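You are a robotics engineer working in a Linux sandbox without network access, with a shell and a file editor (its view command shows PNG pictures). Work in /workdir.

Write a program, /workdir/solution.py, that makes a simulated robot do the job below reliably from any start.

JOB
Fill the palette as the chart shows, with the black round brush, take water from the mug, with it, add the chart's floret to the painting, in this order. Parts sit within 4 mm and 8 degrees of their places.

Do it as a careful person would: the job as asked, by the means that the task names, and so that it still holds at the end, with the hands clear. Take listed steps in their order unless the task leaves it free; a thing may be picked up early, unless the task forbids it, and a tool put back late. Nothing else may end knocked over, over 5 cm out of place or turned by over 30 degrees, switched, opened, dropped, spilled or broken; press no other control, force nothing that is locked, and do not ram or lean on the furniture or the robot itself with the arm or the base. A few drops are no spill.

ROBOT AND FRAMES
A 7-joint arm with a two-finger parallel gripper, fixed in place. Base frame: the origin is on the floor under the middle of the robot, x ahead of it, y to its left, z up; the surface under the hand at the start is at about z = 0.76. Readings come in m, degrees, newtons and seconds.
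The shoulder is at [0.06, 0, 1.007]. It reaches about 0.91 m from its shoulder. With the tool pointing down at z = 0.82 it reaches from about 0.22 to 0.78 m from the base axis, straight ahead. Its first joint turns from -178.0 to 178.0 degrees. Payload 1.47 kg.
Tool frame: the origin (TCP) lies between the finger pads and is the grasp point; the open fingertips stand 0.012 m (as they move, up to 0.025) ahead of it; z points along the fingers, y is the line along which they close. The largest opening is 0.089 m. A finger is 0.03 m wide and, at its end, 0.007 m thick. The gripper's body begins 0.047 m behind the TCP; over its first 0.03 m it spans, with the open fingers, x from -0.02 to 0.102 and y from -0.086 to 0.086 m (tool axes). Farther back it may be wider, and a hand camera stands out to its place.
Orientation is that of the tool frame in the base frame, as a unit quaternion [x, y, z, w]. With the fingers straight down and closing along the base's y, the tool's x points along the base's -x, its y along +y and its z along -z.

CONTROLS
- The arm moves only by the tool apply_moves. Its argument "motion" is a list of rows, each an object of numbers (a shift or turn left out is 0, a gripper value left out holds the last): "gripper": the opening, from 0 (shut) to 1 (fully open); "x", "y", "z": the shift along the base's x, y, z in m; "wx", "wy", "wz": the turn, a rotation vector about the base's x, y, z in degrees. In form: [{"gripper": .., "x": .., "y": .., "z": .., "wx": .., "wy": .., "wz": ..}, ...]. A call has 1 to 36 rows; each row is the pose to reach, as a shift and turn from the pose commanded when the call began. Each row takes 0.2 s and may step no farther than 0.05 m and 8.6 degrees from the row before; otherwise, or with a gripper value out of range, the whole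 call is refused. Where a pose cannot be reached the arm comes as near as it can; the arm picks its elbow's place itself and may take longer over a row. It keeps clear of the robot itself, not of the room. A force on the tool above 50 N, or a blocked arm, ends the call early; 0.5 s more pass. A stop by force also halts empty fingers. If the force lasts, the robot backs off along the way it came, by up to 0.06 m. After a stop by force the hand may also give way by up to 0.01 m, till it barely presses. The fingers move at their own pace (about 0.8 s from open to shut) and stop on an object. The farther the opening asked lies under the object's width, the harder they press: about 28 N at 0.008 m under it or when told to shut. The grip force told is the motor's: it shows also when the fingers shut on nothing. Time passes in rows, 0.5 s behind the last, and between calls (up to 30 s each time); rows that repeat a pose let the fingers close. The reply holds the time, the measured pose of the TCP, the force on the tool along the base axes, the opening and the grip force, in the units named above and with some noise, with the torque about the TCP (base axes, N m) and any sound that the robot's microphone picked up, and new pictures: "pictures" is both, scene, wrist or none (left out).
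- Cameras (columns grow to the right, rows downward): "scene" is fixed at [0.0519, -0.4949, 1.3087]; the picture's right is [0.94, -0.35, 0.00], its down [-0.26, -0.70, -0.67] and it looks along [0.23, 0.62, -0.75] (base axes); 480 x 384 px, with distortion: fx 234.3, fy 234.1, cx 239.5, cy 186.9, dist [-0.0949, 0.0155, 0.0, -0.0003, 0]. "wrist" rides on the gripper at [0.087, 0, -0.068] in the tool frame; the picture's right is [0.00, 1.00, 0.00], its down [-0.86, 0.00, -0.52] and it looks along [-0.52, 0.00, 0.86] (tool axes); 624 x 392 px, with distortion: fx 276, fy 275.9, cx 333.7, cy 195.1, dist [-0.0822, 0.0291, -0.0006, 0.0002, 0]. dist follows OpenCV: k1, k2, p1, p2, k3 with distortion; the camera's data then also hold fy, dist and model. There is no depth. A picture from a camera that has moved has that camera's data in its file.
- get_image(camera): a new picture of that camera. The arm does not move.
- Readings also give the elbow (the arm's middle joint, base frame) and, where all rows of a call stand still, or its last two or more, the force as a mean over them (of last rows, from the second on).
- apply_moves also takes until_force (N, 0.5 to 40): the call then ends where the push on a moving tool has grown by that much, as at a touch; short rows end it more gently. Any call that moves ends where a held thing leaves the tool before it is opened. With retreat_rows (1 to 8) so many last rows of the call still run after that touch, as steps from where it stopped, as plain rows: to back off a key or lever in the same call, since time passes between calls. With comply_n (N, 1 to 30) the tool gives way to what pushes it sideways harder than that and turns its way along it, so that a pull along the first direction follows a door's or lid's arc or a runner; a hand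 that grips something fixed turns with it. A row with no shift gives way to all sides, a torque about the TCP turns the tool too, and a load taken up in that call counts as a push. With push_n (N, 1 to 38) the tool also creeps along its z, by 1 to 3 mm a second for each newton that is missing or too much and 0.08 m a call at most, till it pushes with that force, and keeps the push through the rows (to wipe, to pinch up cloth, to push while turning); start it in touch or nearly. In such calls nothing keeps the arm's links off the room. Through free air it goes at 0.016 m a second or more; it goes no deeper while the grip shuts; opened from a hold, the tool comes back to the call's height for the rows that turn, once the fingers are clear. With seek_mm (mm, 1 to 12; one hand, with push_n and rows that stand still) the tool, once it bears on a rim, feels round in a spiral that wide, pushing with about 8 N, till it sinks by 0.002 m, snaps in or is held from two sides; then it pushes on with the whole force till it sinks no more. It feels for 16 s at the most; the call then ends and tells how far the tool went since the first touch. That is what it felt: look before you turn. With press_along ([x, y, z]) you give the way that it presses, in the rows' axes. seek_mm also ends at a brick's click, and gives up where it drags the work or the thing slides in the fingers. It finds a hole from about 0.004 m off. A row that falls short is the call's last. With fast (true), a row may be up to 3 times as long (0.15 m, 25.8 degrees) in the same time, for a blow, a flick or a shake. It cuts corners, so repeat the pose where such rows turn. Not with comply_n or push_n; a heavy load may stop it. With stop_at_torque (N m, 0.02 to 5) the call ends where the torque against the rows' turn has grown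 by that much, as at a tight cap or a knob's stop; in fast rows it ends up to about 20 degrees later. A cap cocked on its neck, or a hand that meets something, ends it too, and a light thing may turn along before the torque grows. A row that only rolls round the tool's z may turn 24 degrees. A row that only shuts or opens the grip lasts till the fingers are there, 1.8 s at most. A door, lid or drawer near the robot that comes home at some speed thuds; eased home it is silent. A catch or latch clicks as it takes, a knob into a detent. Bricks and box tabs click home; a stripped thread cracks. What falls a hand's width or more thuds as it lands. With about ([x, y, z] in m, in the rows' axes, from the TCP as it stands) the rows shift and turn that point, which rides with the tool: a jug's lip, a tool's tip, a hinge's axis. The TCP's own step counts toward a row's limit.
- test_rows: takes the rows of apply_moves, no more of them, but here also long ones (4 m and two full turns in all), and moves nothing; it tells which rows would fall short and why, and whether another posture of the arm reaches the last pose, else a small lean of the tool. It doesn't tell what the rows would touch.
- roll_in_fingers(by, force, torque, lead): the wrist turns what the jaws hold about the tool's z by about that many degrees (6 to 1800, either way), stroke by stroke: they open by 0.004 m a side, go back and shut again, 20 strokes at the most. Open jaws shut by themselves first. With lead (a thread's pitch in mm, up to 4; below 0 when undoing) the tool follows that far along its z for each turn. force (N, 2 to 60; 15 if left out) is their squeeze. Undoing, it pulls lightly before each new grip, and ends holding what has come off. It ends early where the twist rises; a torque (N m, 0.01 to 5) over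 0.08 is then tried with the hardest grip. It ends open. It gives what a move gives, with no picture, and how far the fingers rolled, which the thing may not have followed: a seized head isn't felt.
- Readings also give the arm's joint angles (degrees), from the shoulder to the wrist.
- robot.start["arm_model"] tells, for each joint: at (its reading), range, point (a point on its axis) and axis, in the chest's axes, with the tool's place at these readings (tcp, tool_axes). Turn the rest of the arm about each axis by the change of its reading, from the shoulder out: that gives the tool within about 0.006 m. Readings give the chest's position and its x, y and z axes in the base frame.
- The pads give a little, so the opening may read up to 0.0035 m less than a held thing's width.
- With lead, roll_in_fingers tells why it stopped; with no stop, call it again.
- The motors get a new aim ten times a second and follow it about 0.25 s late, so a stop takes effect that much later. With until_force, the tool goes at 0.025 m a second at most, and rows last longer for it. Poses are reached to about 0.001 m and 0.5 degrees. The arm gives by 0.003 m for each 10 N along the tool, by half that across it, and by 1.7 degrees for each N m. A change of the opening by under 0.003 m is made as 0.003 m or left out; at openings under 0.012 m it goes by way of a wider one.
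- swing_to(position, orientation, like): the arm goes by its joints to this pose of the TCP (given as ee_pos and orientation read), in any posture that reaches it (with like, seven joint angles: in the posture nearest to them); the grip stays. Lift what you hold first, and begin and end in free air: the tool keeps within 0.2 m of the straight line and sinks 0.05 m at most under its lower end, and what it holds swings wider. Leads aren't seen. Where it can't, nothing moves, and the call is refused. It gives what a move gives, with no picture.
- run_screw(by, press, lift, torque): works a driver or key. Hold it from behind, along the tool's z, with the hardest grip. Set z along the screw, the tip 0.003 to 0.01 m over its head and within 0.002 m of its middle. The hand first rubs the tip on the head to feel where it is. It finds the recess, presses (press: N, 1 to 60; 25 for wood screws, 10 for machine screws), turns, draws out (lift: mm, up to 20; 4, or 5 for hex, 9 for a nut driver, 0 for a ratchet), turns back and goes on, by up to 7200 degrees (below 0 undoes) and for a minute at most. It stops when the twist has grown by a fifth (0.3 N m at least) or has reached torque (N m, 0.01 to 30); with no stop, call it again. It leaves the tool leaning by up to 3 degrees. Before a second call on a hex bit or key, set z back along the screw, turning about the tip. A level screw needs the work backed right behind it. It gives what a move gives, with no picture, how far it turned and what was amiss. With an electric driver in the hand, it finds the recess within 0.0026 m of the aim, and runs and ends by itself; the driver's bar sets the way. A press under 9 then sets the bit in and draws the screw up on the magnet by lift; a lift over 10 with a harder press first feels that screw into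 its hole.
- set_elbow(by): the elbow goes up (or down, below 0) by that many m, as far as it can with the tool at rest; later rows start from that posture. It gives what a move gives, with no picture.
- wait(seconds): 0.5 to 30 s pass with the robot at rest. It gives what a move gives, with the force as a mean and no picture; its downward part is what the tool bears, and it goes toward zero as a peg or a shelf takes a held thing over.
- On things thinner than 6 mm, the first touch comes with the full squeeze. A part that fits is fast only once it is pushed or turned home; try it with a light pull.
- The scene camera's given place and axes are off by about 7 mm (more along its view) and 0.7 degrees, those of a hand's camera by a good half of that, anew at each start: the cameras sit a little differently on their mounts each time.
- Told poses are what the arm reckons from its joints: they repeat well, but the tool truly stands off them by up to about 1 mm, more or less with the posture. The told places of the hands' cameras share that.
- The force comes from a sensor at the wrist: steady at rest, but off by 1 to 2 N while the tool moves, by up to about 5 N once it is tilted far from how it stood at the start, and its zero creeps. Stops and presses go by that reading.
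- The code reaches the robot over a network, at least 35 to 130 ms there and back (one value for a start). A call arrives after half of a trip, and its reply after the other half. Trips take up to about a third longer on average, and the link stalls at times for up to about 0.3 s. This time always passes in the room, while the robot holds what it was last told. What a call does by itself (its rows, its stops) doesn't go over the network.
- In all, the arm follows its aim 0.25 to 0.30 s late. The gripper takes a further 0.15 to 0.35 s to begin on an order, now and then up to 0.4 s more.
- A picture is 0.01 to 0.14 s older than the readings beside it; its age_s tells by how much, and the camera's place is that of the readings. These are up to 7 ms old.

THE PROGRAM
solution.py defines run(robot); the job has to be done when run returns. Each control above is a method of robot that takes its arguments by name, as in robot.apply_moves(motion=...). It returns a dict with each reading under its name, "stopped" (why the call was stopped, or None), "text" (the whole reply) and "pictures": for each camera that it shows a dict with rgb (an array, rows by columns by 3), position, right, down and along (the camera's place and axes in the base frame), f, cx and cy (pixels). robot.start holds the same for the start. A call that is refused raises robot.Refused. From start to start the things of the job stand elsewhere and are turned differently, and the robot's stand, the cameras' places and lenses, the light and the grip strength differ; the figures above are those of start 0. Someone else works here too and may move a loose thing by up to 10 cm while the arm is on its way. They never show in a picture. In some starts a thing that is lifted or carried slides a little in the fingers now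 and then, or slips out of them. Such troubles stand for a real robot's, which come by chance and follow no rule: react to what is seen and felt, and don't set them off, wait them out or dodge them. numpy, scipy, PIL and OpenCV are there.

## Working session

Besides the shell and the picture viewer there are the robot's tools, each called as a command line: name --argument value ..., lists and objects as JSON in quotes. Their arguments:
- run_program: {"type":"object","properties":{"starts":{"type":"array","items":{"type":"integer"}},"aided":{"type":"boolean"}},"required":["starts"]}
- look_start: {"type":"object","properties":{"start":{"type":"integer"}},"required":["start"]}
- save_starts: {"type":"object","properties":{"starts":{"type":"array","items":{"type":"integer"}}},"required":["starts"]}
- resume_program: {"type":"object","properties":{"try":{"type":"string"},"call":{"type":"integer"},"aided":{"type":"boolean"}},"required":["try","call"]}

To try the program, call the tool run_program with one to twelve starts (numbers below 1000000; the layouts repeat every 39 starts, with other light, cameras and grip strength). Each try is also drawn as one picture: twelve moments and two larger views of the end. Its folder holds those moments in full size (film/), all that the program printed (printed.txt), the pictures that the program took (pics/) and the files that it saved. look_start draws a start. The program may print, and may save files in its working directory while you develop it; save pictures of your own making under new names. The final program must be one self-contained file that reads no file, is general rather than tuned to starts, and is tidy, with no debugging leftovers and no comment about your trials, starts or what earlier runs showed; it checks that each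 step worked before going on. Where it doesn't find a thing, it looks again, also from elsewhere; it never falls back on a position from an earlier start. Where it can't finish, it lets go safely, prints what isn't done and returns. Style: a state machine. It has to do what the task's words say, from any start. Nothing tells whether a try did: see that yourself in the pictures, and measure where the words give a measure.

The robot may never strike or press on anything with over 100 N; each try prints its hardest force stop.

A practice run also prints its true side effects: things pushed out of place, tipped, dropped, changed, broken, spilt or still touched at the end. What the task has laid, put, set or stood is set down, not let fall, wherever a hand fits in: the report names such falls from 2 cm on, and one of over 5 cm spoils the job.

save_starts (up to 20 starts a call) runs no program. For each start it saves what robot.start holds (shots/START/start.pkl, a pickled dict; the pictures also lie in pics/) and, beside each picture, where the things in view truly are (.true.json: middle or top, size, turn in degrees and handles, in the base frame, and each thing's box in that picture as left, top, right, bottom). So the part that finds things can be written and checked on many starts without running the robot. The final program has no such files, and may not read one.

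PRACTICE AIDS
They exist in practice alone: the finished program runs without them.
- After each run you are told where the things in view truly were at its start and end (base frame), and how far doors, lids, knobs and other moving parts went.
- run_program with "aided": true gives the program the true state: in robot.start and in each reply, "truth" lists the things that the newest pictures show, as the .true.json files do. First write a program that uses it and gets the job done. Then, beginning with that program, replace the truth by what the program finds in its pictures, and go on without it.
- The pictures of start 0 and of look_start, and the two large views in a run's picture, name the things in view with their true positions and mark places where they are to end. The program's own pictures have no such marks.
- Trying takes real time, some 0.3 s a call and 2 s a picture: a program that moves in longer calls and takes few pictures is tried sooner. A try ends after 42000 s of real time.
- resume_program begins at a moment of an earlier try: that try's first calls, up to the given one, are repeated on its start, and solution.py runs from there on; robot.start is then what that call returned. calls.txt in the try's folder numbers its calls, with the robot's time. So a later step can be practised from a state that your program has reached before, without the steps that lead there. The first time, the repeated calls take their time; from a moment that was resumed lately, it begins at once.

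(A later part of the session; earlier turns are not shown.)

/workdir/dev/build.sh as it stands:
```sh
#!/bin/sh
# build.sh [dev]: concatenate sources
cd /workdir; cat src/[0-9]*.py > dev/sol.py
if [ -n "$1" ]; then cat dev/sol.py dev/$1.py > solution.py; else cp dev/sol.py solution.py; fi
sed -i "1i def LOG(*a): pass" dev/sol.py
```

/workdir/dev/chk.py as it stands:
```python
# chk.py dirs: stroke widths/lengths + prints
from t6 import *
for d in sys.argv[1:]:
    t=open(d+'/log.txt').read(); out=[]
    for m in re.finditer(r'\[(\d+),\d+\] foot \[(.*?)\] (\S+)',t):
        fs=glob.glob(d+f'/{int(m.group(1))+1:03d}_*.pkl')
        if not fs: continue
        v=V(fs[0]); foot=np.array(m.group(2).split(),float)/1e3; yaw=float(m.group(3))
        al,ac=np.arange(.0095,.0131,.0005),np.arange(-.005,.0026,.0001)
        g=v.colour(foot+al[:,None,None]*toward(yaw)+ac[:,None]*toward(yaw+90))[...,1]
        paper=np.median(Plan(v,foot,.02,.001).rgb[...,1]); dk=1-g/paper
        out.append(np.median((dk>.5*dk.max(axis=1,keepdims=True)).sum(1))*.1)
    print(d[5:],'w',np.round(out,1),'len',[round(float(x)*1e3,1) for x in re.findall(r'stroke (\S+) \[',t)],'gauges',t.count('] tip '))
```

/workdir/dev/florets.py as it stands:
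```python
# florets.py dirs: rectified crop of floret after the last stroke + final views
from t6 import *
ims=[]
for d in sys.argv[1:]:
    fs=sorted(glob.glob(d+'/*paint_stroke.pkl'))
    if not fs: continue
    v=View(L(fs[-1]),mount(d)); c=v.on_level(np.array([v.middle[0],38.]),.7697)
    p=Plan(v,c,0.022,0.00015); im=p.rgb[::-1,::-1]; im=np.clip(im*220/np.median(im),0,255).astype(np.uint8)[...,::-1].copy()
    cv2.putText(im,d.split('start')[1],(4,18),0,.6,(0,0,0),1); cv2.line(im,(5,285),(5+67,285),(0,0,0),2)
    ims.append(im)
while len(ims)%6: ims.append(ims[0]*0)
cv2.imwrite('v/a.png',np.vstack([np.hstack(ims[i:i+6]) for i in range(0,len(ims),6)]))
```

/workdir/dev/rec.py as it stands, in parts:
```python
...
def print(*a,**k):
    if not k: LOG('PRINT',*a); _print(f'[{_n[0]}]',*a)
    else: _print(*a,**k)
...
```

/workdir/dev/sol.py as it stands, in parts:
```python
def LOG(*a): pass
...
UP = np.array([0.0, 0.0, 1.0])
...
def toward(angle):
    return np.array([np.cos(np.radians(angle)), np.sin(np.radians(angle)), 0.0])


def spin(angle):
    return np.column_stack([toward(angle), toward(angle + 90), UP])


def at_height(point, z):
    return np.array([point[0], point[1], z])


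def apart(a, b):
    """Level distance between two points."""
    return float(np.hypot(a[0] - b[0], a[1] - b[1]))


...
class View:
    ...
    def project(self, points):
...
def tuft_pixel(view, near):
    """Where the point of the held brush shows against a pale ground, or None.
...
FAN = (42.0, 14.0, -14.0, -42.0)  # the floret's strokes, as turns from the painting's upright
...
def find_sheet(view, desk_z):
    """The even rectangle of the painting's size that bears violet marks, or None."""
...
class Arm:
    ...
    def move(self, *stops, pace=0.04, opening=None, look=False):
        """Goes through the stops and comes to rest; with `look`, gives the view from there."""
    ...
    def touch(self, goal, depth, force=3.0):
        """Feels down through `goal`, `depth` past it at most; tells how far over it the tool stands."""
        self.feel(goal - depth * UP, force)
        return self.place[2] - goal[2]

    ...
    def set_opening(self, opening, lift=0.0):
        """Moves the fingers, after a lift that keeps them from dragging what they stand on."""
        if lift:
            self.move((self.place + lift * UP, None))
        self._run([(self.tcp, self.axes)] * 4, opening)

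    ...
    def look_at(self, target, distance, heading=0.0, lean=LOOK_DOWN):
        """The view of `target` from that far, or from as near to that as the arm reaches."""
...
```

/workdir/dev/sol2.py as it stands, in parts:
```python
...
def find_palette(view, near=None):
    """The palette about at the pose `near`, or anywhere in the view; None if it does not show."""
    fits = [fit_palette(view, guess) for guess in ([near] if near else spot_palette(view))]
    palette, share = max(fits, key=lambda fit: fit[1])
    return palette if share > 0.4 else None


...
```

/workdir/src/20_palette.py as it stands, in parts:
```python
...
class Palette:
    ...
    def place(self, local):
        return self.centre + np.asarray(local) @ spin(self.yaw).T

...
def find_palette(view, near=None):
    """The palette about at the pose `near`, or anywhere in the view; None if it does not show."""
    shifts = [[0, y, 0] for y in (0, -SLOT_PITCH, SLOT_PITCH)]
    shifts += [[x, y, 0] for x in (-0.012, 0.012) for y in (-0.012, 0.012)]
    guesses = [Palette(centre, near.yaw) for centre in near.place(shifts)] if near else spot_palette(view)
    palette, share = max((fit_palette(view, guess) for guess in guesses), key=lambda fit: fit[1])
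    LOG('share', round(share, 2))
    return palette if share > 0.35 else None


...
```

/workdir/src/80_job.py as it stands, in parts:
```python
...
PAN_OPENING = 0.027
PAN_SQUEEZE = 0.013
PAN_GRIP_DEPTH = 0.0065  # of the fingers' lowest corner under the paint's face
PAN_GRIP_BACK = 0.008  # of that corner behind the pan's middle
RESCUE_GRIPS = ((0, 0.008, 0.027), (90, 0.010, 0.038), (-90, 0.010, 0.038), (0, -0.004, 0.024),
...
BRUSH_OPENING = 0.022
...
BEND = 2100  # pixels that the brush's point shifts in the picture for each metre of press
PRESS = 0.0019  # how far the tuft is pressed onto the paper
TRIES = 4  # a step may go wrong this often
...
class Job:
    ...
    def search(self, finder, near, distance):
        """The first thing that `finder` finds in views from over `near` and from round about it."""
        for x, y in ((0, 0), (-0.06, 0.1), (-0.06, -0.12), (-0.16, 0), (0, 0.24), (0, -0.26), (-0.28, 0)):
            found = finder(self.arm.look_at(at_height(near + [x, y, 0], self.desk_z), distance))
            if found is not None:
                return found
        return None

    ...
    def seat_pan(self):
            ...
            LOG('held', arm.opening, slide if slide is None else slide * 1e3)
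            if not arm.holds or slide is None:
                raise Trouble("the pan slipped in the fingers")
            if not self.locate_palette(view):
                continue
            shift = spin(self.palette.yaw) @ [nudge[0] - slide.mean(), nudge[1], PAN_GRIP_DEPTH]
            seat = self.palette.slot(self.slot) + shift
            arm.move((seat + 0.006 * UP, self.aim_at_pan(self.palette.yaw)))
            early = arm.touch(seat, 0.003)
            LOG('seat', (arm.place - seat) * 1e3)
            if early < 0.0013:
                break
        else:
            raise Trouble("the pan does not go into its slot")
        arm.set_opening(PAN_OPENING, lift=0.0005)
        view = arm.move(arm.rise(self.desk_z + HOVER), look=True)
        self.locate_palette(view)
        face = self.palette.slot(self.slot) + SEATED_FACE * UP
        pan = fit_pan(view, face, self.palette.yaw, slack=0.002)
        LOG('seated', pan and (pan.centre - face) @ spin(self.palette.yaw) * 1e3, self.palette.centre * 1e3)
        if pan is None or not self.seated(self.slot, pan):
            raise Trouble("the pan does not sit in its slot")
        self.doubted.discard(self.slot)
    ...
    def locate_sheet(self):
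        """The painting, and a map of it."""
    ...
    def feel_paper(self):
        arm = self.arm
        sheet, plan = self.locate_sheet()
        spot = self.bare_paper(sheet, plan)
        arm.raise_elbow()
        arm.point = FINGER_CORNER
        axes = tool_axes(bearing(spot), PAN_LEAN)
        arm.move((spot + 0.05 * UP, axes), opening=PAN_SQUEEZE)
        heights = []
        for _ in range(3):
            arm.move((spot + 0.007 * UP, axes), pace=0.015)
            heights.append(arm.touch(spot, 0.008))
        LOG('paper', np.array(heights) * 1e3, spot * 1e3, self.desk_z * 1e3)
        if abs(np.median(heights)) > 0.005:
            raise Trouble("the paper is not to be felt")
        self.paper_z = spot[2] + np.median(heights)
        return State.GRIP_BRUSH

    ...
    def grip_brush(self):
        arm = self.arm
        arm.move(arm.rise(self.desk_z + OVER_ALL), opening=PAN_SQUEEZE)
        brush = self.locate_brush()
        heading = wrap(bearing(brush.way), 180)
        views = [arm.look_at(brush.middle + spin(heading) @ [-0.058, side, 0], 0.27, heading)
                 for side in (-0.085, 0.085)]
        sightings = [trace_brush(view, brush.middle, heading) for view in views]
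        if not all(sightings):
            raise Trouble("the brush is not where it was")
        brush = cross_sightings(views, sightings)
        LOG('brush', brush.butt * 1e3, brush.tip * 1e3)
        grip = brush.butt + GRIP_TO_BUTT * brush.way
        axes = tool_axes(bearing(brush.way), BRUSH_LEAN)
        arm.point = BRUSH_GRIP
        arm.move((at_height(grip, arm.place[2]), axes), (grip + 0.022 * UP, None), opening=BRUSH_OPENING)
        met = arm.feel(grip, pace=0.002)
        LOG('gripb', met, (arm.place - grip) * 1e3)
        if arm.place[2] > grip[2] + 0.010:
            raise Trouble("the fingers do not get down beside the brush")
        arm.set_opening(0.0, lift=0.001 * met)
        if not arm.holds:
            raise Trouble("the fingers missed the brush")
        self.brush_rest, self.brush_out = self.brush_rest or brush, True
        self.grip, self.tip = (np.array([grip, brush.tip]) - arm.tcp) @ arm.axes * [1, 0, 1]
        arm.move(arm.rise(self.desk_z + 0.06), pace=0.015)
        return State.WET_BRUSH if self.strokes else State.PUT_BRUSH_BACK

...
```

run_program --starts '[14,15,16,18,19,20]' --aided true

```text
start 14: the program ran to its end; ended at 472 s after 231 calls; force stops 0; side effects: none; picture: runs/022_start14/film.png
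truly, at the start (base frame, m): lemon yellow paint pan middle [0.514, 0.327, 0.764], turned -77.0 degrees; yellow ochre paint pan middle [0.519, -0.07, 0.764], turned -56.0 degrees; orange paint pan middle [0.442, -0.08, 0.764], turned -92.0 degrees; scarlet paint pan middle [0.585, 0.358, 0.764], turned -97.0 degrees; rose paint pan middle [0.524, -0.015, 0.764], turned -85.0 degrees; violet paint pan middle [0.565, 0.307, 0.764], turned -81.0 degrees; ultramarine paint pan middle [0.584, -0.083, 0.764], turned -89.0 degrees; turquoise paint pan middle [0.436, 0.353, 0.764], turned -84.0 degrees; sap green paint pan middle [0.599, -0.04, 0.764], turned -123.0 degrees; burnt sienna paint pan middle [0.427, 0.31, 0.764], turned -80.0 degrees; blue grey paint pan middle [0.514, 0.366, 0.764], turned -90.0 degrees; lamp black paint pan middle [0.455, -0.027, 0.764], turned -75.0 degrees; black round brush middle [0.705, 0.094, 0.774], turned -57.0 degrees; marbled mug middle [0.744, -0.091, 0.812], turned -88.0 degrees; begun flower painting middle [0.75, 0.147, 0.769], its own corners [[0.678, 0.225, 0.769], [0.651, 0.109, 0.769], [0.821, 0.069, 0.769], [0.848, 0.185, 0.769]], 100% lying open; eraser middle [0.53, 0.42, 0.766], turned -20.0 degrees
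truly, at the end (base frame, m): lemon yellow paint pan middle [0.564, 0.244, 0.766], turned -101.0 degrees; yellow ochre paint pan middle [0.558, 0.207, 0.766], turned -101.0 degrees; orange paint pan middle [0.551, 0.168, 0.766], turned -101.0 degrees; scarlet paint pan middle [0.542, 0.13, 0.766], turned -101.0 degrees; rose paint pan middle [0.536, 0.092, 0.766], turned -101.0 degrees; violet paint pan middle [0.529, 0.055, 0.766], turned -101.0 degrees; ultramarine paint pan middle [0.527, 0.252, 0.766], turned -100.0 degrees; turquoise paint pan middle [0.519, 0.214, 0.766], turned -100.0 degrees; sap green paint pan middle [0.513, 0.176, 0.766], turned -101.0 degrees; burnt sienna paint pan middle [0.505, 0.138, 0.766], turned -101.0 degrees; blue grey paint pan middle [0.498, 0.099, 0.766], turned -101.0 degrees; lamp black paint pan middle [0.491, 0.062, 0.766], turned -100.0 degrees; black round brush middle [0.706, 0.093, 0.774], turned -56.0 degrees; marbled mug middle [0.744, -0.091, 0.812], turned -88.0 degrees; begun flower painting middle [0.75, 0.147, 0.769], its own corners [[0.678, 0.225, 0.769], [0.651, 0.11, 0.769], [0.821, 0.069, 0.769], [0.849, 0.185, 0.769]], 100% lying open; folding palette middle [0.527, 0.153, 0.766], turned -101.0 degrees
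truly, parts that move: palette lid turns from 0 (shut) to 180 (open) degrees: 180 at the start, 180 to 180 on the way, 180 at the end; pad cover turns from 0 (shut) to 184 (open) degrees: -0 at the start, -0 to -0 on the way, -0 at the end; brush tuft turns from 0 (shut) to 75 (open) degrees: 0 at the start, 0 to 0 on the way, 0 at the end
[77] The job is done.

start 15: the program ran to its end; ended at 568 s after 276 calls; force stops 0; side effects: none; picture: runs/022_start15/film.png
truly, at the start (base frame, m): lemon yellow paint pan middle [0.504, 0.119, 0.764], turned -86.0 degrees; yellow ochre paint pan middle [0.521, -0.295, 0.764], turned -106.0 degrees; orange paint pan middle [0.454, -0.289, 0.764], turned -114.0 degrees; scarlet paint pan middle [0.587, 0.173, 0.764], turned -92.0 degrees; rose paint pan middle [0.502, -0.217, 0.764], turned -103.0 degrees; violet paint pan middle [0.6, 0.118, 0.764], turned -60.0 degrees; ultramarine paint pan middle [0.573, -0.282, 0.764], turned -105.0 degrees; turquoise paint pan middle [0.464, 0.172, 0.764], turned -83.0 degrees; sap green paint pan middle [0.563, -0.234, 0.764], turned -87.0 degrees; burnt sienna paint pan middle [0.437, 0.113, 0.764], turned -87.0 degrees; blue grey paint pan middle [0.514, 0.16, 0.764], turned -95.0 degrees; lamp black paint pan middle [0.437, -0.242, 0.764], turned -73.0 degrees; black round brush middle [0.705, -0.106, 0.774], turned -57.0 degrees; marbled mug middle [0.71, -0.28, 0.812], turned -106.0 degrees; begun flower painting middle [0.749, -0.053, 0.769], its own corners [[0.678, 0.025, 0.769], [0.651, -0.091, 0.769], [0.821, -0.131, 0.769], [0.848, -0.015, 0.769]], 100% lying open; folding palette middle [0.524, -0.047, 0.766], turned -101.0 degrees
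truly, at the end (base frame, m): lemon yellow paint pan middle [0.566, 0.047, 0.766], turned -101.0 degrees; yellow ochre paint pan middle [0.559, 0.009, 0.766], turned -102.0 degrees; orange paint pan middle [0.551, -0.028, 0.766], turned -101.0 degrees; scarlet paint pan middle [0.543, -0.067, 0.766], turned -101.0 degrees; rose paint pan middle [0.537, -0.103, 0.766], turned -101.0 degrees; violet paint pan middle [0.528, -0.141, 0.766], turned -102.0 degrees; ultramarine paint pan middle [0.528, 0.053, 0.766], turned -101.0 degrees; turquoise paint pan middle [0.52, 0.018, 0.766], turned -102.0 degrees; sap green paint pan middle [0.513, -0.021, 0.766], turned -101.0 degrees; burnt sienna paint pan middle [0.506, -0.059, 0.766], turned -101.0 degrees; blue grey paint pan middle [0.498, -0.097, 0.766], turned -101.0 degrees; lamp black paint pan middle [0.49, -0.134, 0.766], turned -101.0 degrees; black round brush middle [0.706, -0.106, 0.774], turned -57.0 degrees; marbled mug middle [0.71, -0.28, 0.812], turned -106.0 degrees; begun flower painting middle [0.75, -0.053, 0.769], its own corners [[0.679, 0.025, 0.769], [0.651, -0.09, 0.769], [0.821, -0.132, 0.769], [0.849, -0.016, 0.769]], 100% lying open; folding palette middle [0.528, -0.044, 0.766], turned -101.0 degrees
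truly, parts that move: palette lid turns from 0 (shut) to 180 (open) degrees: 180 at the start, 180 to 180 on the way, 180 at the end; pad cover turns from 0 (shut) to 184 (open) degrees: -0 at the start, -0 to -0 on the way, -0 at the end; brush tuft turns from 0 (shut) to 75 (open) degrees: -0 at the start, -0 to -0 on the way, -0 at the end
[17] SEAT_PAN: a move was stopped (stopped in row 12: the held thing left the tool; the commanded pose is now the measured one)
[87] The job is done.

start 16: the program ran to its end; ended at 506 s after 244 calls; force stops 0; side effects: none; picture: runs/022_start16/film.png
truly, at the start (base frame, m): lemon yellow paint pan middle [0.51, 0.18, 0.764], turned -97.0 degrees; yellow ochre paint pan middle [0.521, -0.228, 0.764], turned -69.0 degrees; orange paint pan middle [0.464, -0.222, 0.764], turned -59.0 degrees; scarlet paint pan middle [0.581, 0.215, 0.764], turned -89.0 degrees; rose paint pan middle [0.517, -0.163, 0.764], turned -93.0 degrees; violet paint pan middle [0.598, 0.168, 0.764], turned -83.0 degrees; ultramarine paint pan middle [0.585, -0.221, 0.764], turned -69.0 degrees; turquoise paint pan middle [0.446, 0.214, 0.764], turned -85.0 degrees; sap green paint pan middle [0.583, -0.168, 0.764], turned -79.0 degrees; burnt sienna paint pan middle [0.452, 0.161, 0.764], turned -71.0 degrees; blue grey paint pan middle [0.496, 0.222, 0.764], turned -85.0 degrees; lamp black paint pan middle [0.457, -0.17, 0.764], turned -73.0 degrees; black round brush middle [0.705, -0.056, 0.774], turned -57.0 degrees; marbled mug middle [0.727, -0.248, 0.812], turned -83.0 degrees; begun flower painting middle [0.749, -0.003, 0.769], its own corners [[0.678, 0.075, 0.769], [0.651, -0.041, 0.769], [0.821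, -0.081, 0.769], [0.848, 0.035, 0.769]], 100% lying open; folding palette middle [0.524, 0.003, 0.766], turned -101.0 degrees
truly, at the end (base frame, m): lemon yellow paint pan middle [0.565, 0.094, 0.766], turned -100.0 degrees; yellow ochre paint pan middle [0.559, 0.055, 0.766], turned -100.0 degrees; orange paint pan middle [0.552, 0.018, 0.766], turned -100.0 degrees; scarlet paint pan middle [0.544, -0.02, 0.766], turned -100.0 degrees; rose paint pan middle [0.537, -0.058, 0.766], turned -100.0 degrees; violet paint pan middle [0.531, -0.096, 0.766], turned -100.0 degrees; ultramarine paint pan middle [0.527, 0.1, 0.766], turned -100.0 degrees; turquoise paint pan middle [0.52, 0.063, 0.766], turned -100.0 degrees; sap green paint pan middle [0.513, 0.024, 0.766], turned -100.0 degrees; burnt sienna paint pan middle [0.507, -0.014, 0.766], turned -100.0 degrees; blue grey paint pan middle [0.499, -0.051, 0.766], turned -100.0 degrees; lamp black paint pan middle [0.492, -0.089, 0.766], turned -100.0 degrees; black round brush middle [0.706, -0.057, 0.774], turned -56.0 degrees; marbled mug middle [0.727, -0.248, 0.812], turned -83.0 degrees; begun flower painting middle [0.75, -0.003, 0.769], its own corners [[0.679, 0.075, 0.769], [0.651, -0.041, 0.769], [0.821, -0.081, 0.769], [0.849, 0.035, 0.769]], 100% lying open; folding palette middle [0.529, 0.002, 0.766], turned -100.0 degrees
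truly, parts that move: palette lid turns from 0 (shut) to 180 (open) degrees: 180 at the start, 180 to 180 on the way, 180 at the end; brush tuft turns from 0 (shut) to 75 (open) degrees: 0 at the start, 0 to 0 on the way, 0 at the end; pad cover turns from 0 (shut) to 184 (open) degrees: -0 at the start, -0 to -0 on the way, -0 at the end
[79] The job is done.

start 18: the program ran to its end; ended at 544 s after 255 calls; force stops 0; side effects: none; picture: runs/022_start18/film.png
truly, at the start (base frame, m): lemon yellow paint pan middle [0.522, 0.207, 0.764], turned -90.0 degrees; yellow ochre paint pan middle [0.513, -0.18, 0.764], turned -119.0 degrees; orange paint pan middle [0.43, -0.18, 0.764], turned -94.0 degrees; scarlet paint pan middle [0.594, 0.266, 0.764], turned -90.0 degrees; rose paint pan middle [0.513, -0.129, 0.764], turned -87.0 degrees; violet paint pan middle [0.599, 0.212, 0.764], turned -99.0 degrees; ultramarine paint pan middle [0.59, -0.19, 0.764], turned -75.0 degrees; turquoise paint pan middle [0.453, 0.265, 0.764], turned -107.0 degrees; sap green paint pan middle [0.588, -0.108, 0.764], turned -102.0 degrees; burnt sienna paint pan middle [0.472, 0.213, 0.764], turned -82.0 degrees; blue grey paint pan middle [0.511, 0.258, 0.764], turned -81.0 degrees; lamp black paint pan middle [0.454, -0.132, 0.764], turned -90.0 degrees; black round brush middle [0.705, -0.006, 0.774], turned -57.0 degrees; marbled mug middle [0.738, -0.197, 0.812], turned -92.0 degrees; begun flower painting middle [0.75, 0.047, 0.769], its own corners [[0.678, 0.125, 0.769], [0.651, 0.009, 0.769], [0.821, -0.031, 0.769], [0.848, 0.085, 0.769]], 100% lying open; folding palette middle [0.524, 0.053, 0.766], turned -101.0 degrees
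truly, at the end (base frame, m): lemon yellow paint pan middle [0.565, 0.143, 0.766], turned -101.0 degrees; yellow ochre paint pan middle [0.558, 0.105, 0.766], turned -101.0 degrees; orange paint pan middle [0.551, 0.068, 0.766], turned -100.0 degrees; scarlet paint pan middle [0.545, 0.03, 0.766], turned -101.0 degrees; rose paint pan middle [0.538, -0.008, 0.766], turned -100.0 degrees; violet paint pan middle [0.53, -0.045, 0.766], turned -100.0 degrees; ultramarine paint pan middle [0.527, 0.15, 0.766], turned -101.0 degrees; turquoise paint pan middle [0.52, 0.112, 0.766], turned -101.0 degrees; sap green paint pan middle [0.513, 0.075, 0.766], turned -100.0 degrees; burnt sienna paint pan middle [0.506, 0.037, 0.766], turned -101.0 degrees; blue grey paint pan middle [0.499, -0.001, 0.766], turned -101.0 degrees; lamp black paint pan middle [0.492, -0.039, 0.766], turned -100.0 degrees; black round brush middle [0.705, -0.006, 0.774], turned -56.0 degrees; marbled mug middle [0.738, -0.197, 0.812], turned -92.0 degrees; begun flower painting middle [0.75, 0.047, 0.769], its own corners [[0.678, 0.125, 0.769], [0.651, 0.009, 0.769], [0.821, -0.031, 0.769], [0.849, 0.085, 0.769]], 100% lying open; folding palette middle [0.528, 0.053, 0.766], turned -101.0 degrees
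truly, parts that move: palette lid turns from 0 (shut) to 180 (open) degrees: 180 at the start, 180 to 180 on the way, 180 at the end; pad cover turns from 0 (shut) to 184 (open) degrees: -0 at the start, -0 to -0 on the way, -0 at the end; brush tuft turns from 0 (shut) to 75 (open) degrees: 0 at the start, 0 to 0 on the way, 0 at the end
[22] GRIP_PAN: the pan is not where it was
[85] The job is done.

start 19: the program ran to its end; ended at 488 s after 235 calls; force stops 0; side effects: none; picture: runs/022_start19/film.png
truly, at the start (base frame, m): lemon yellow paint pan middle [0.531, 0.305, 0.764], turned -93.0 degrees; yellow ochre paint pan middle [0.514, -0.087, 0.764], turned -95.0 degrees; orange paint pan middle [0.453, -0.08, 0.764], turned -122.0 degrees; scarlet paint pan middle [0.603, 0.387, 0.764], turned -99.0 degrees; rose paint pan middle [0.515, -0.004, 0.764], turned -81.0 degrees; violet paint pan middle [0.591, 0.336, 0.764], turned -98.0 degrees; ultramarine paint pan middle [0.576, -0.07, 0.764], turned -78.0 degrees; turquoise paint pan middle [0.452, 0.381, 0.764], turned -96.0 degrees; sap green paint pan middle [0.582, -0.012, 0.764], turned -107.0 degrees; burnt sienna paint pan middle [0.446, 0.318, 0.764], turned -60.0 degrees; blue grey paint pan middle [0.515, 0.353, 0.764], turned -81.0 degrees; lamp black paint pan middle [0.438, -0.033, 0.764], turned -90.0 degrees; black round brush middle [0.705, 0.094, 0.774], turned -57.0 degrees; marbled mug middle [0.737, -0.094, 0.812], turned -77.0 degrees; begun flower painting middle [0.75, 0.147, 0.769], its own corners [[0.678, 0.225, 0.769], [0.651, 0.109, 0.769], [0.821, 0.069, 0.769], [0.848, 0.185, 0.769]], 100% lying open; folding palette middle [0.524, 0.153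, 0.766], turned -101.0 degrees
truly, at the end (base frame, m): lemon yellow paint pan middle [0.563, 0.245, 0.766], turned -100.0 degrees; yellow ochre paint pan middle [0.555, 0.207, 0.766], turned -101.0 degrees; orange paint pan middle [0.549, 0.169, 0.766], turned -101.0 degrees; scarlet paint pan middle [0.541, 0.131, 0.766], turned -101.0 degrees; rose paint pan middle [0.533, 0.093, 0.766], turned -101.0 degrees; violet paint pan middle [0.526, 0.055, 0.766], turned -101.0 degrees; ultramarine paint pan middle [0.524, 0.252, 0.766], turned -101.0 degrees; turquoise paint pan middle [0.517, 0.215, 0.766], turned -101.0 degrees; sap green paint pan middle [0.51, 0.176, 0.766], turned -101.0 degrees; burnt sienna paint pan middle [0.503, 0.139, 0.766], turned -101.0 degrees; blue grey paint pan middle [0.496, 0.101, 0.766], turned -101.0 degrees; lamp black paint pan middle [0.488, 0.063, 0.766], turned -101.0 degrees; black round brush middle [0.706, 0.095, 0.774], turned -57.0 degrees; marbled mug middle [0.737, -0.094, 0.812], turned -77.0 degrees; begun flower painting middle [0.75, 0.147, 0.769], its own corners [[0.679, 0.225, 0.769], [0.651, 0.11, 0.769], [0.821, 0.069, 0.769], [0.849, 0.184, 0.769]], 100% lying open; folding palette middle [0.525, 0.154, 0.766], turned -101.0 degrees
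truly, parts that move: palette lid turns from 0 (shut) to 180 (open) degrees: 180 at the start, 180 to 180 on the way, 180 at the end; brush tuft turns from 0 (shut) to 75 (open) degrees: 0 at the start, 0 to 0.1 on the way, 0.1 at the end; pad cover turns from 0 (shut) to 184 (open) degrees: -0 at the start, -0 to -0 on the way, -0 at the end
[87] The job is done.

start 20: the program ran to its end; ended at 482 s after 228 calls; force stops 0; side effects: none; picture: runs/022_start20/film.png
truly, at the start (base frame, m): lemon yellow paint pan middle [0.505, 0.314, 0.764], turned -93.0 degrees; yellow ochre paint pan middle [0.51, -0.078, 0.764], turned -101.0 degrees; orange paint pan middle [0.459, -0.095, 0.764], turned -104.0 degrees; scarlet paint pan middle [0.574, 0.366, 0.764], turned -77.0 degrees; rose paint pan middle [0.527, -0.028, 0.764], turned -96.0 degrees; violet paint pan middle [0.575, 0.325, 0.764], turned -95.0 degrees; ultramarine paint pan middle [0.595, -0.087, 0.764], turned -106.0 degrees; turquoise paint pan middle [0.428, 0.361, 0.764], turned -121.0 degrees; sap green paint pan middle [0.576, -0.021, 0.764], turned -87.0 degrees; burnt sienna paint pan middle [0.444, 0.308, 0.764], turned -99.0 degrees; blue grey paint pan middle [0.512, 0.349, 0.764], turned -92.0 degrees; lamp black paint pan middle [0.473, -0.003, 0.764], turned -94.0 degrees; black round brush middle [0.705, 0.094, 0.774], turned -57.0 degrees; marbled mug middle [0.726, -0.078, 0.812], turned -116.0 degrees; begun flower painting middle [0.75, 0.147, 0.769], its own corners [[0.678, 0.225, 0.769], [0.651, 0.109, 0.769], [0.821, 0.069, 0.769], [0.848, 0.185, 0.769]], 100% lying open; folding palette middle [0.524, 0.153, 0.766], turned -101.0 degrees
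truly, at the end (base frame, m): lemon yellow paint pan middle [0.565, 0.246, 0.766], turned -101.0 degrees; yellow ochre paint pan middle [0.557, 0.207, 0.766], turned -101.0 degrees; orange paint pan middle [0.55, 0.169, 0.766], turned -100.0 degrees; scarlet paint pan middle [0.543, 0.132, 0.766], turned -101.0 degrees; rose paint pan middle [0.536, 0.094, 0.766], turned -100.0 degrees; violet paint pan middle [0.529, 0.057, 0.766], turned -101.0 degrees; ultramarine paint pan middle [0.526, 0.251, 0.766], turned -100.0 degrees; turquoise paint pan middle [0.519, 0.214, 0.766], turned -101.0 degrees; sap green paint pan middle [0.511, 0.176, 0.766], turned -101.0 degrees; burnt sienna paint pan middle [0.505, 0.138, 0.766], turned -100.0 degrees; blue grey paint pan middle [0.498, 0.101, 0.766], turned -100.0 degrees; lamp black paint pan middle [0.491, 0.063, 0.766], turned -101.0 degrees; black round brush middle [0.704, 0.096, 0.774], turned -56.0 degrees; marbled mug middle [0.726, -0.078, 0.812], turned -116.0 degrees; begun flower painting middle [0.749, 0.147, 0.769], its own corners [[0.679, 0.226, 0.769], [0.65, 0.11, 0.769], [0.82, 0.067, 0.769], [0.849, 0.183, 0.769]], 100% lying open; folding palette middle [0.527, 0.154, 0.766], turned -101.0 degrees
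truly, parts that move: palette lid turns from 0 (shut) to 180 (open) degrees: 180 at the start, 180 to 180 on the way, 180 at the end; pad cover turns from 0 (shut) to 184 (open) degrees: -0 at the start, -0 to -0 on the way, -0 at the end; brush tuft turns from 0 (shut) to 75 (open) degrees: 0 at the start, 0 to 0.1 on the way, 0.1 at the end
[77] The job is done.
```

```bash
cd /workdir; python3 dev/chk.py runs/017_start{6,9,10,11,12} runs/022_*; python3 dev/florets.py runs/022_*; grep -B3 -A14 "PRINT SEAT" runs/022_start15/log.txt | cut -c1-130; grep "tuft\|tip \|  g " runs/022_start19/log.txt | cut -c1-100
```

```text
017_start6 w [2.8 2.8 2.2 2.7] len [16.0, 15.5, 15.5, 15.5] gauges 1
017_start9 w [1.6 2.  1.8 2. ] len [11.0, 15.5, 14.5, 15.5] gauges 1
017_start10 w [3.3 3.8 3.6 3.9] len [17.0, 17.0, 16.5, 17.5] gauges 1
017_start11 w [3.4 3.4 3.3 3. ] len [16.5, 17.0, 17.0, 17.0] gauges 1
017_start12 w [3.4 2.2 2.4 2.3] len [16.0, 16.0, 16.5, 15.5] gauges 1
022_start14 w [2.3 2.3 2.1 2.2] len [15.0, 16.5, 14.5, 15.5] gauges 1
022_start15 w [2.5 2.2 2.  2.5] len [15.5, 15.0, 15.0, 15.5] gauges 1
022_start16 w [2.4 2.3 2.6 2.1] len [17.0, 16.5, 16.0, 15.5] gauges 1
022_start18 w [2.2 2.3 2.4 2.3] len [15.0, 15.0, 16.0, 16.0] gauges 1
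022_start19 w [3.2 3.  3.2 2.2] len [15.0, 16.0, 15.5, 15.5] gauges 2
022_start20 w [2.4 2.2 2.  2.6] len [16.5, 15.0, 16.0, 15.0] gauges 1
[15,54] share 0.91
[15,54] seated [ 0.1  -0.15  0.  ] [525.21 -45.42 765.49]
[16,57] touch 2 -2.2083232174596734
[17,60] PRINT SEAT_PAN: a move was stopped (stopped in row 12: the held thing left the tool; the commanded pose is now the measure
[18,61] share 0.78
[18,61] pans 1 12 12 [2, 3, 4, 5, 6, 7, 8, 9, 10, 11]
[19,62] pans 2 12 12 [2, 3, 4, 5, 6, 7, 8, 9, 10, 11]
[20,63] pans 3 13 12 [2, 3, 4, 5, 6, 7, 8, 9, 10, 11]
[21,64] rescue 2 Pan(centre=array([ 0.52, -0.11,  0.77]), yaw=-13.384212542382574, colour=array([0.82, 0.34, 0.21], dtype=float32)
[21,68]   grip 0 0.008 6.489921702929785 0.0189
[21,73] elbow [36.5, -44.3, -41.7, 157.6, -46.0, 46.0, 39.6]
[22,75] share 0.81
[22,75] pans 1 12 12 [2, 3, 4, 5, 6, 7, 8, 9, 10, 11]
[22,77] elbow [33.2, -48.5, -45.1, 162.0, -54.5, 33.8, 31.0]
[23,79] pans 2 12 12 [2, 3, 4, 5, 6, 7, 8, 9, 10, 11]
[24,80] pans 3 12 12 [2, 3, 4, 5, 6, 7, 8, 9, 10, 11]
[24,82] elbow [-21.0, -27.2, -15.1, 155.6, 25.1, 27.4, -56.3]
[25,86] touch 2 -2.0520722767972677
[52,183] tuft [332.05  51.63] [ 73.56   0.   130.15] 0.8606648004821937
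[56,189] tuft [332.05  52.35] [ 73.1    0.   130.47] 0.5672098519983951
[58,193] tuft [332.05  52.36] [ 73.1    0.   130.48] 0.003740269518279667
[59,194]   g 12.0 12.27 [332.05  52.27]
[60,195]   g 6.0 5.97 [332.05  51.97]
[61,196]   g 3.0 2.77 [332.05  51.96]
[62,197]   g 2.0 1.97 [332.05  52.1 ]
[63,198]   g 1.0 0.67 [332.05  52.06]
[64,199]   g 0.0 -0.23 [332.05  50.4 ]
[65,200]   g -1.0 -1.43 [332.05  49.11]
[65,200] tip [ 73.09   0.   130.54] [29.1, 15.0, -8.3, 111.4, 2.6, 53.8, 30.5]
[67,202] tuft [332.05  52.14] [ 73.23   0.   130.45] 0.17203370379562619
[69,206] tuft [332.05  52.39] [ 73.07   0.   130.56] 0.19753550453117244
[71,210] tuft [332.05  50.92] [ 74.    0.  129.9] 1.1429303667620883
[73,212] tuft [332.05  50.71] [ 74.14   0.   129.8 ] 0.1655233579513986
[74,213]   g 12.0 11.76 [332.05  50.45]
[75,214]   g 6.0 5.86 [332.05  50.41]
[76,215]   g 3.0 2.91 [332.05  50.43]
[77,216]   g 2.0 1.86 [332.05  50.41]
[78,217]   g 1.0 0.86 [332.05  48.97]
[79,218]   g 0.0 -0.34 [332.04  47.42]
[79,218] tip [ 74.08   0.   130.9 ] [30.7, 14.7, -10.0, 112.0, 3.2, 53.4, 30.2]
[81,220] tuft [332.05  50.95] [ 73.92   0.   131.01] 0.18877793544656085
[83,224] tuft [332.05  50.96] [ 73.91   0.   131.02] 0.00830894712226624
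[85,228] tuft [332.05  50.81] [ 74.01   0.   130.95] 0.11767767899346722
```

View /workdir/v/a.png

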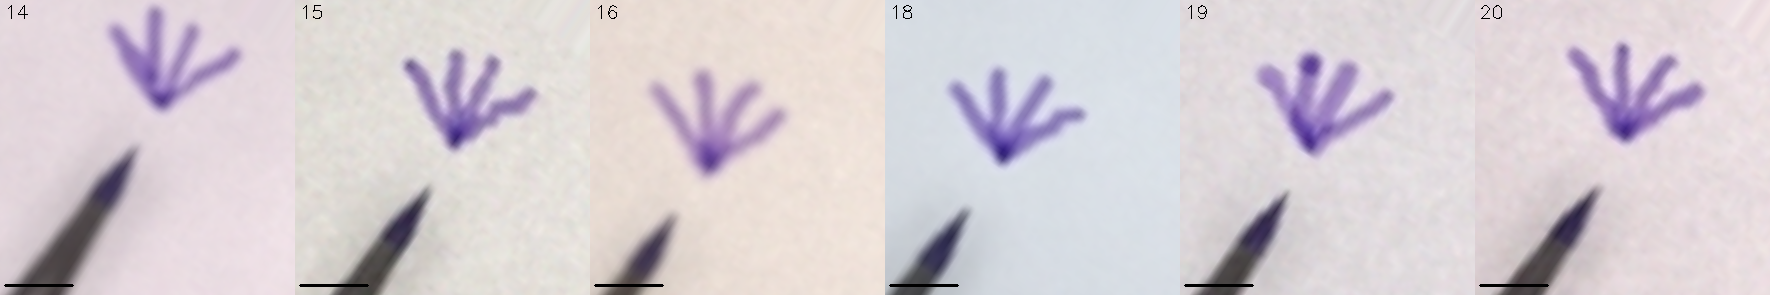

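```bash
cd /workdir && sed -i 's/^PRESS = 0.0019/PRESS = 0.0022/' src/80_job.py && cat > dev/creep.py <<'E'
from t6 import *
for d in sys.argv[1:]:
    t=open(d+'/log.txt').read(); A=lambda s:np.array(s.split(),float)
    c0=A(re.search(r'cal \[.*?\] \[(.*?)\]',t).group(1))
    S=re.findall(r'seated \[(.*?)\] \[(.*?)\]',t)
    c=np.array([c0]+[A(b) for a,b in S]); D=np.diff(c,axis=0)@spin(-11)
    f=lambda v:' '.join(f'{x:4.1f}' for x in v)
    print(d); print(' dx  ',f(D[:,0])); print(' dy  ',f(D[:,1])); print(' panx',f([A(a)[0] for a,b in S])); print(' slid',f([A(a).mean() for a in re.findall(r'held \S+ \[(.*?)\]',t)])); print(' sx  ',f([A(a)[0] for a in re.findall(r'seat \[(.*?)\]',t)])); print(' sz  ',f([A(a)[2] for a in re.findall(r'seat \[(.*?)\]',t)]))
E
python3 dev/creep.py runs/022_start{15,16,18,19}
```

```text
runs/022_start15
 dx    0.4  0.6  0.6  0.3  0.5  0.3 -1.2  0.6  0.7  0.1  0.4  0.3
 dy    1.9 -0.2 -0.3  0.1  0.2 -0.3  1.8  0.4  0.6  0.3  0.1 -0.6
 panx -0.4  0.1 -0.1 -0.3  0.5 -0.5 -0.3 -0.6  0.1  0.9  0.3 -0.2
 slid  0.7 -0.9 -1.1 -1.3 -0.5  0.4  0.2 -0.3 -0.8 -0.4 -0.9 -0.7
 sx    0.8  0.6  0.3  0.1  0.7 -0.2 -0.1  0.6  0.4  0.6  0.3 -0.1
 sz    0.1  0.2 -0.2  0.1  0.1  0.2 -0.0  0.2 -0.1  0.0  0.0  0.1
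runs/022_start16
 dx    2.3  0.1  0.1  0.3 -0.3 -0.1  1.4 -0.0 -0.0 -0.2  0.2  0.1
 dy   -1.5  1.1  0.1  0.0  0.1 -0.6  1.1  0.3  0.8 -0.3 -0.1 -1.7
 panx -0.9  0.1 -0.1 -0.4 -0.4  0.0  0.1 -0.1 -0.2  0.3 -0.6 -0.6
 slid -0.4 -0.7 -0.6  0.4 -0.9 -0.1  0.2 -0.3 -0.5 -0.8 -0.3 -0.7 -0.7
 sx    0.4  0.3  0.4  0.4  0.4  0.1  0.4  0.5 -0.0 -0.1  0.6  0.0 -0.1
 sz   -0.1 -0.2  0.1  0.0  0.0 -0.1 -0.1  0.0 -0.1  0.2  0.0  2.1  0.1
runs/022_start18
 dx    0.7  0.5  0.4  0.7  0.5  0.2 -0.2  0.6  0.5  0.2  0.4  0.1
 dy    0.2 -0.1  0.5  0.0  0.5 -0.9  0.1  0.4 -0.2 -0.2  0.3 -0.4
 panx -0.4 -0.4 -0.7  0.5  0.3 -0.4 -0.6 -0.4 -0.0 -0.6  0.4 -0.3
 slid -0.6  0.7 -0.2 -1.1 -0.7 -0.8 -0.3 -0.2 -0.1 -1.4 -0.1 -0.7
 sx    0.6  0.3  0.2  0.5  0.1  0.0 -0.0  0.6  0.5 -0.2  0.4  0.2
 sz    0.0  0.2  0.1  0.2 -0.0  0.2  0.1 -0.1  0.1  0.2  0.1  0.2
runs/022_start19
 dx    0.2  0.1 -0.4  0.1  0.1  0.1  0.4 -0.2  0.4 -0.2 -0.0 -0.1
 dy    0.8  0.0 -0.8  0.5  0.1 -0.4  0.8  0.2  0.3  0.1  0.3 -0.7
 panx  0.2 -0.0  0.3 -0.1 -0.4 -0.3 -0.1 -0.5 -0.1 -0.3  0.4 -0.2
 slid  0.0  0.6  0.2  0.3 -0.2 -0.5  1.3  0.1 -0.4  0.6 -0.4  0.7
 sx    0.2  0.2  0.3  0.5  0.1  0.6  0.4  0.5 -0.1  0.2  0.4  0.5
 sz    0.4  0.1  0.0  0.1  0.1  0.5 -0.0  0.1  0.2 -0.0  0.3  0.2
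```

View /workdir/runs/022_start16/film.png

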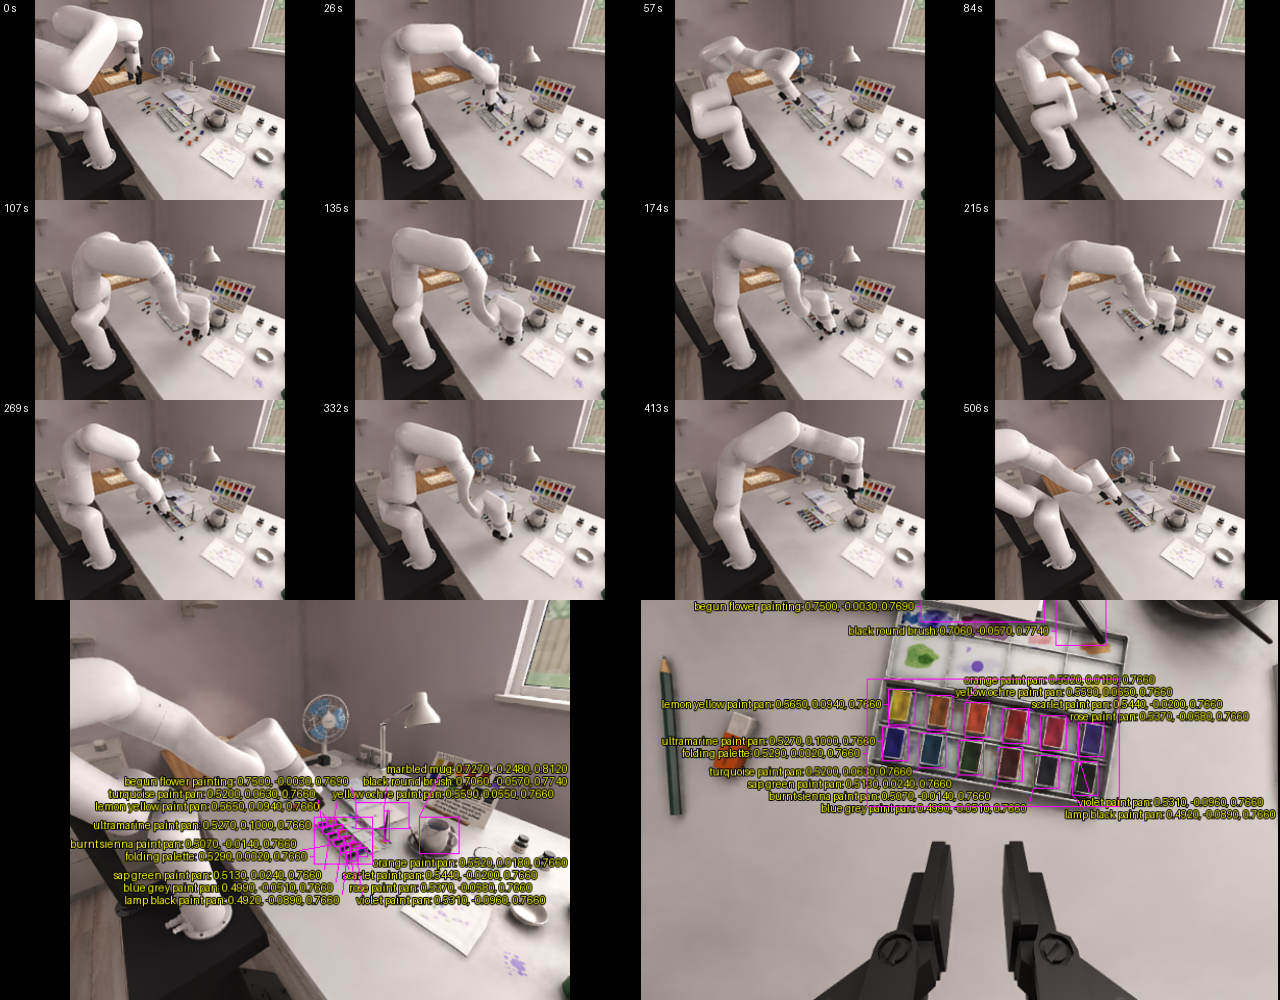

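```bash
cd /workdir && cat > dev/ed.py <<'E'
def sub(p,a,b):
    p='/workdir/src/'+p; s=open(p).read(); assert s.count(a)==1,(p,a,s.count(a)); open(p,'w').write(s.replace(a,b))
E
cat > dev/e1.py <<'E'
from ed import sub
p='80_job.py'
sub(p,'early = arm.touch(seat, 0.003)','early = arm.touch(seat, 0.0008)')
sub(p,'arm.set_opening(PAN_OPENING, lift=0.0005)','arm.set_opening(PAN_RELEASE, lift=0.0007 - min(early, 0))')
sub(p,'PAN_SQUEEZE = 0.013\n','PAN_SQUEEZE = 0.013\nPAN_RELEASE = 0.024\n')
sub(p,'''        sheet, plan = self.locate_sheet()
        if len(self.strokes) == len(FAN):''','''        sheet, plan = self.locate_sheet()
        closer = find_sheet(self.arm.look_at(sheet.centre - 0.03 * toward(sheet.yaw), 0.23), self.desk_z)
        LOG('closer', closer and (closer.centre - sheet.centre) * 1e3)
        if closer is None or apart(closer.centre, sheet.centre) > 0.005:
            sheet, plan = self.locate_sheet()
        if len(self.strokes) == len(FAN):''')
sub(p,'''        arm.move((at_height(grip, arm.place[2]), axes), (grip + 0.022 * UP, None), opening=BRUSH_OPENING)
''','''        view = arm.move((at_height(grip, arm.place[2]), axes), (grip + 0.022 * UP, None),
                        opening=BRUSH_OPENING, look=True)
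        LOG('pregrip', view.project(brush.tip), tuft_pixel(view, view.project(brush.tip)))
''')
sub('20_palette.py','share > 0.35','share > 0.4')
E
python3 dev/e1.py && sh dev/build.sh rec
```

```text
(no output)
```

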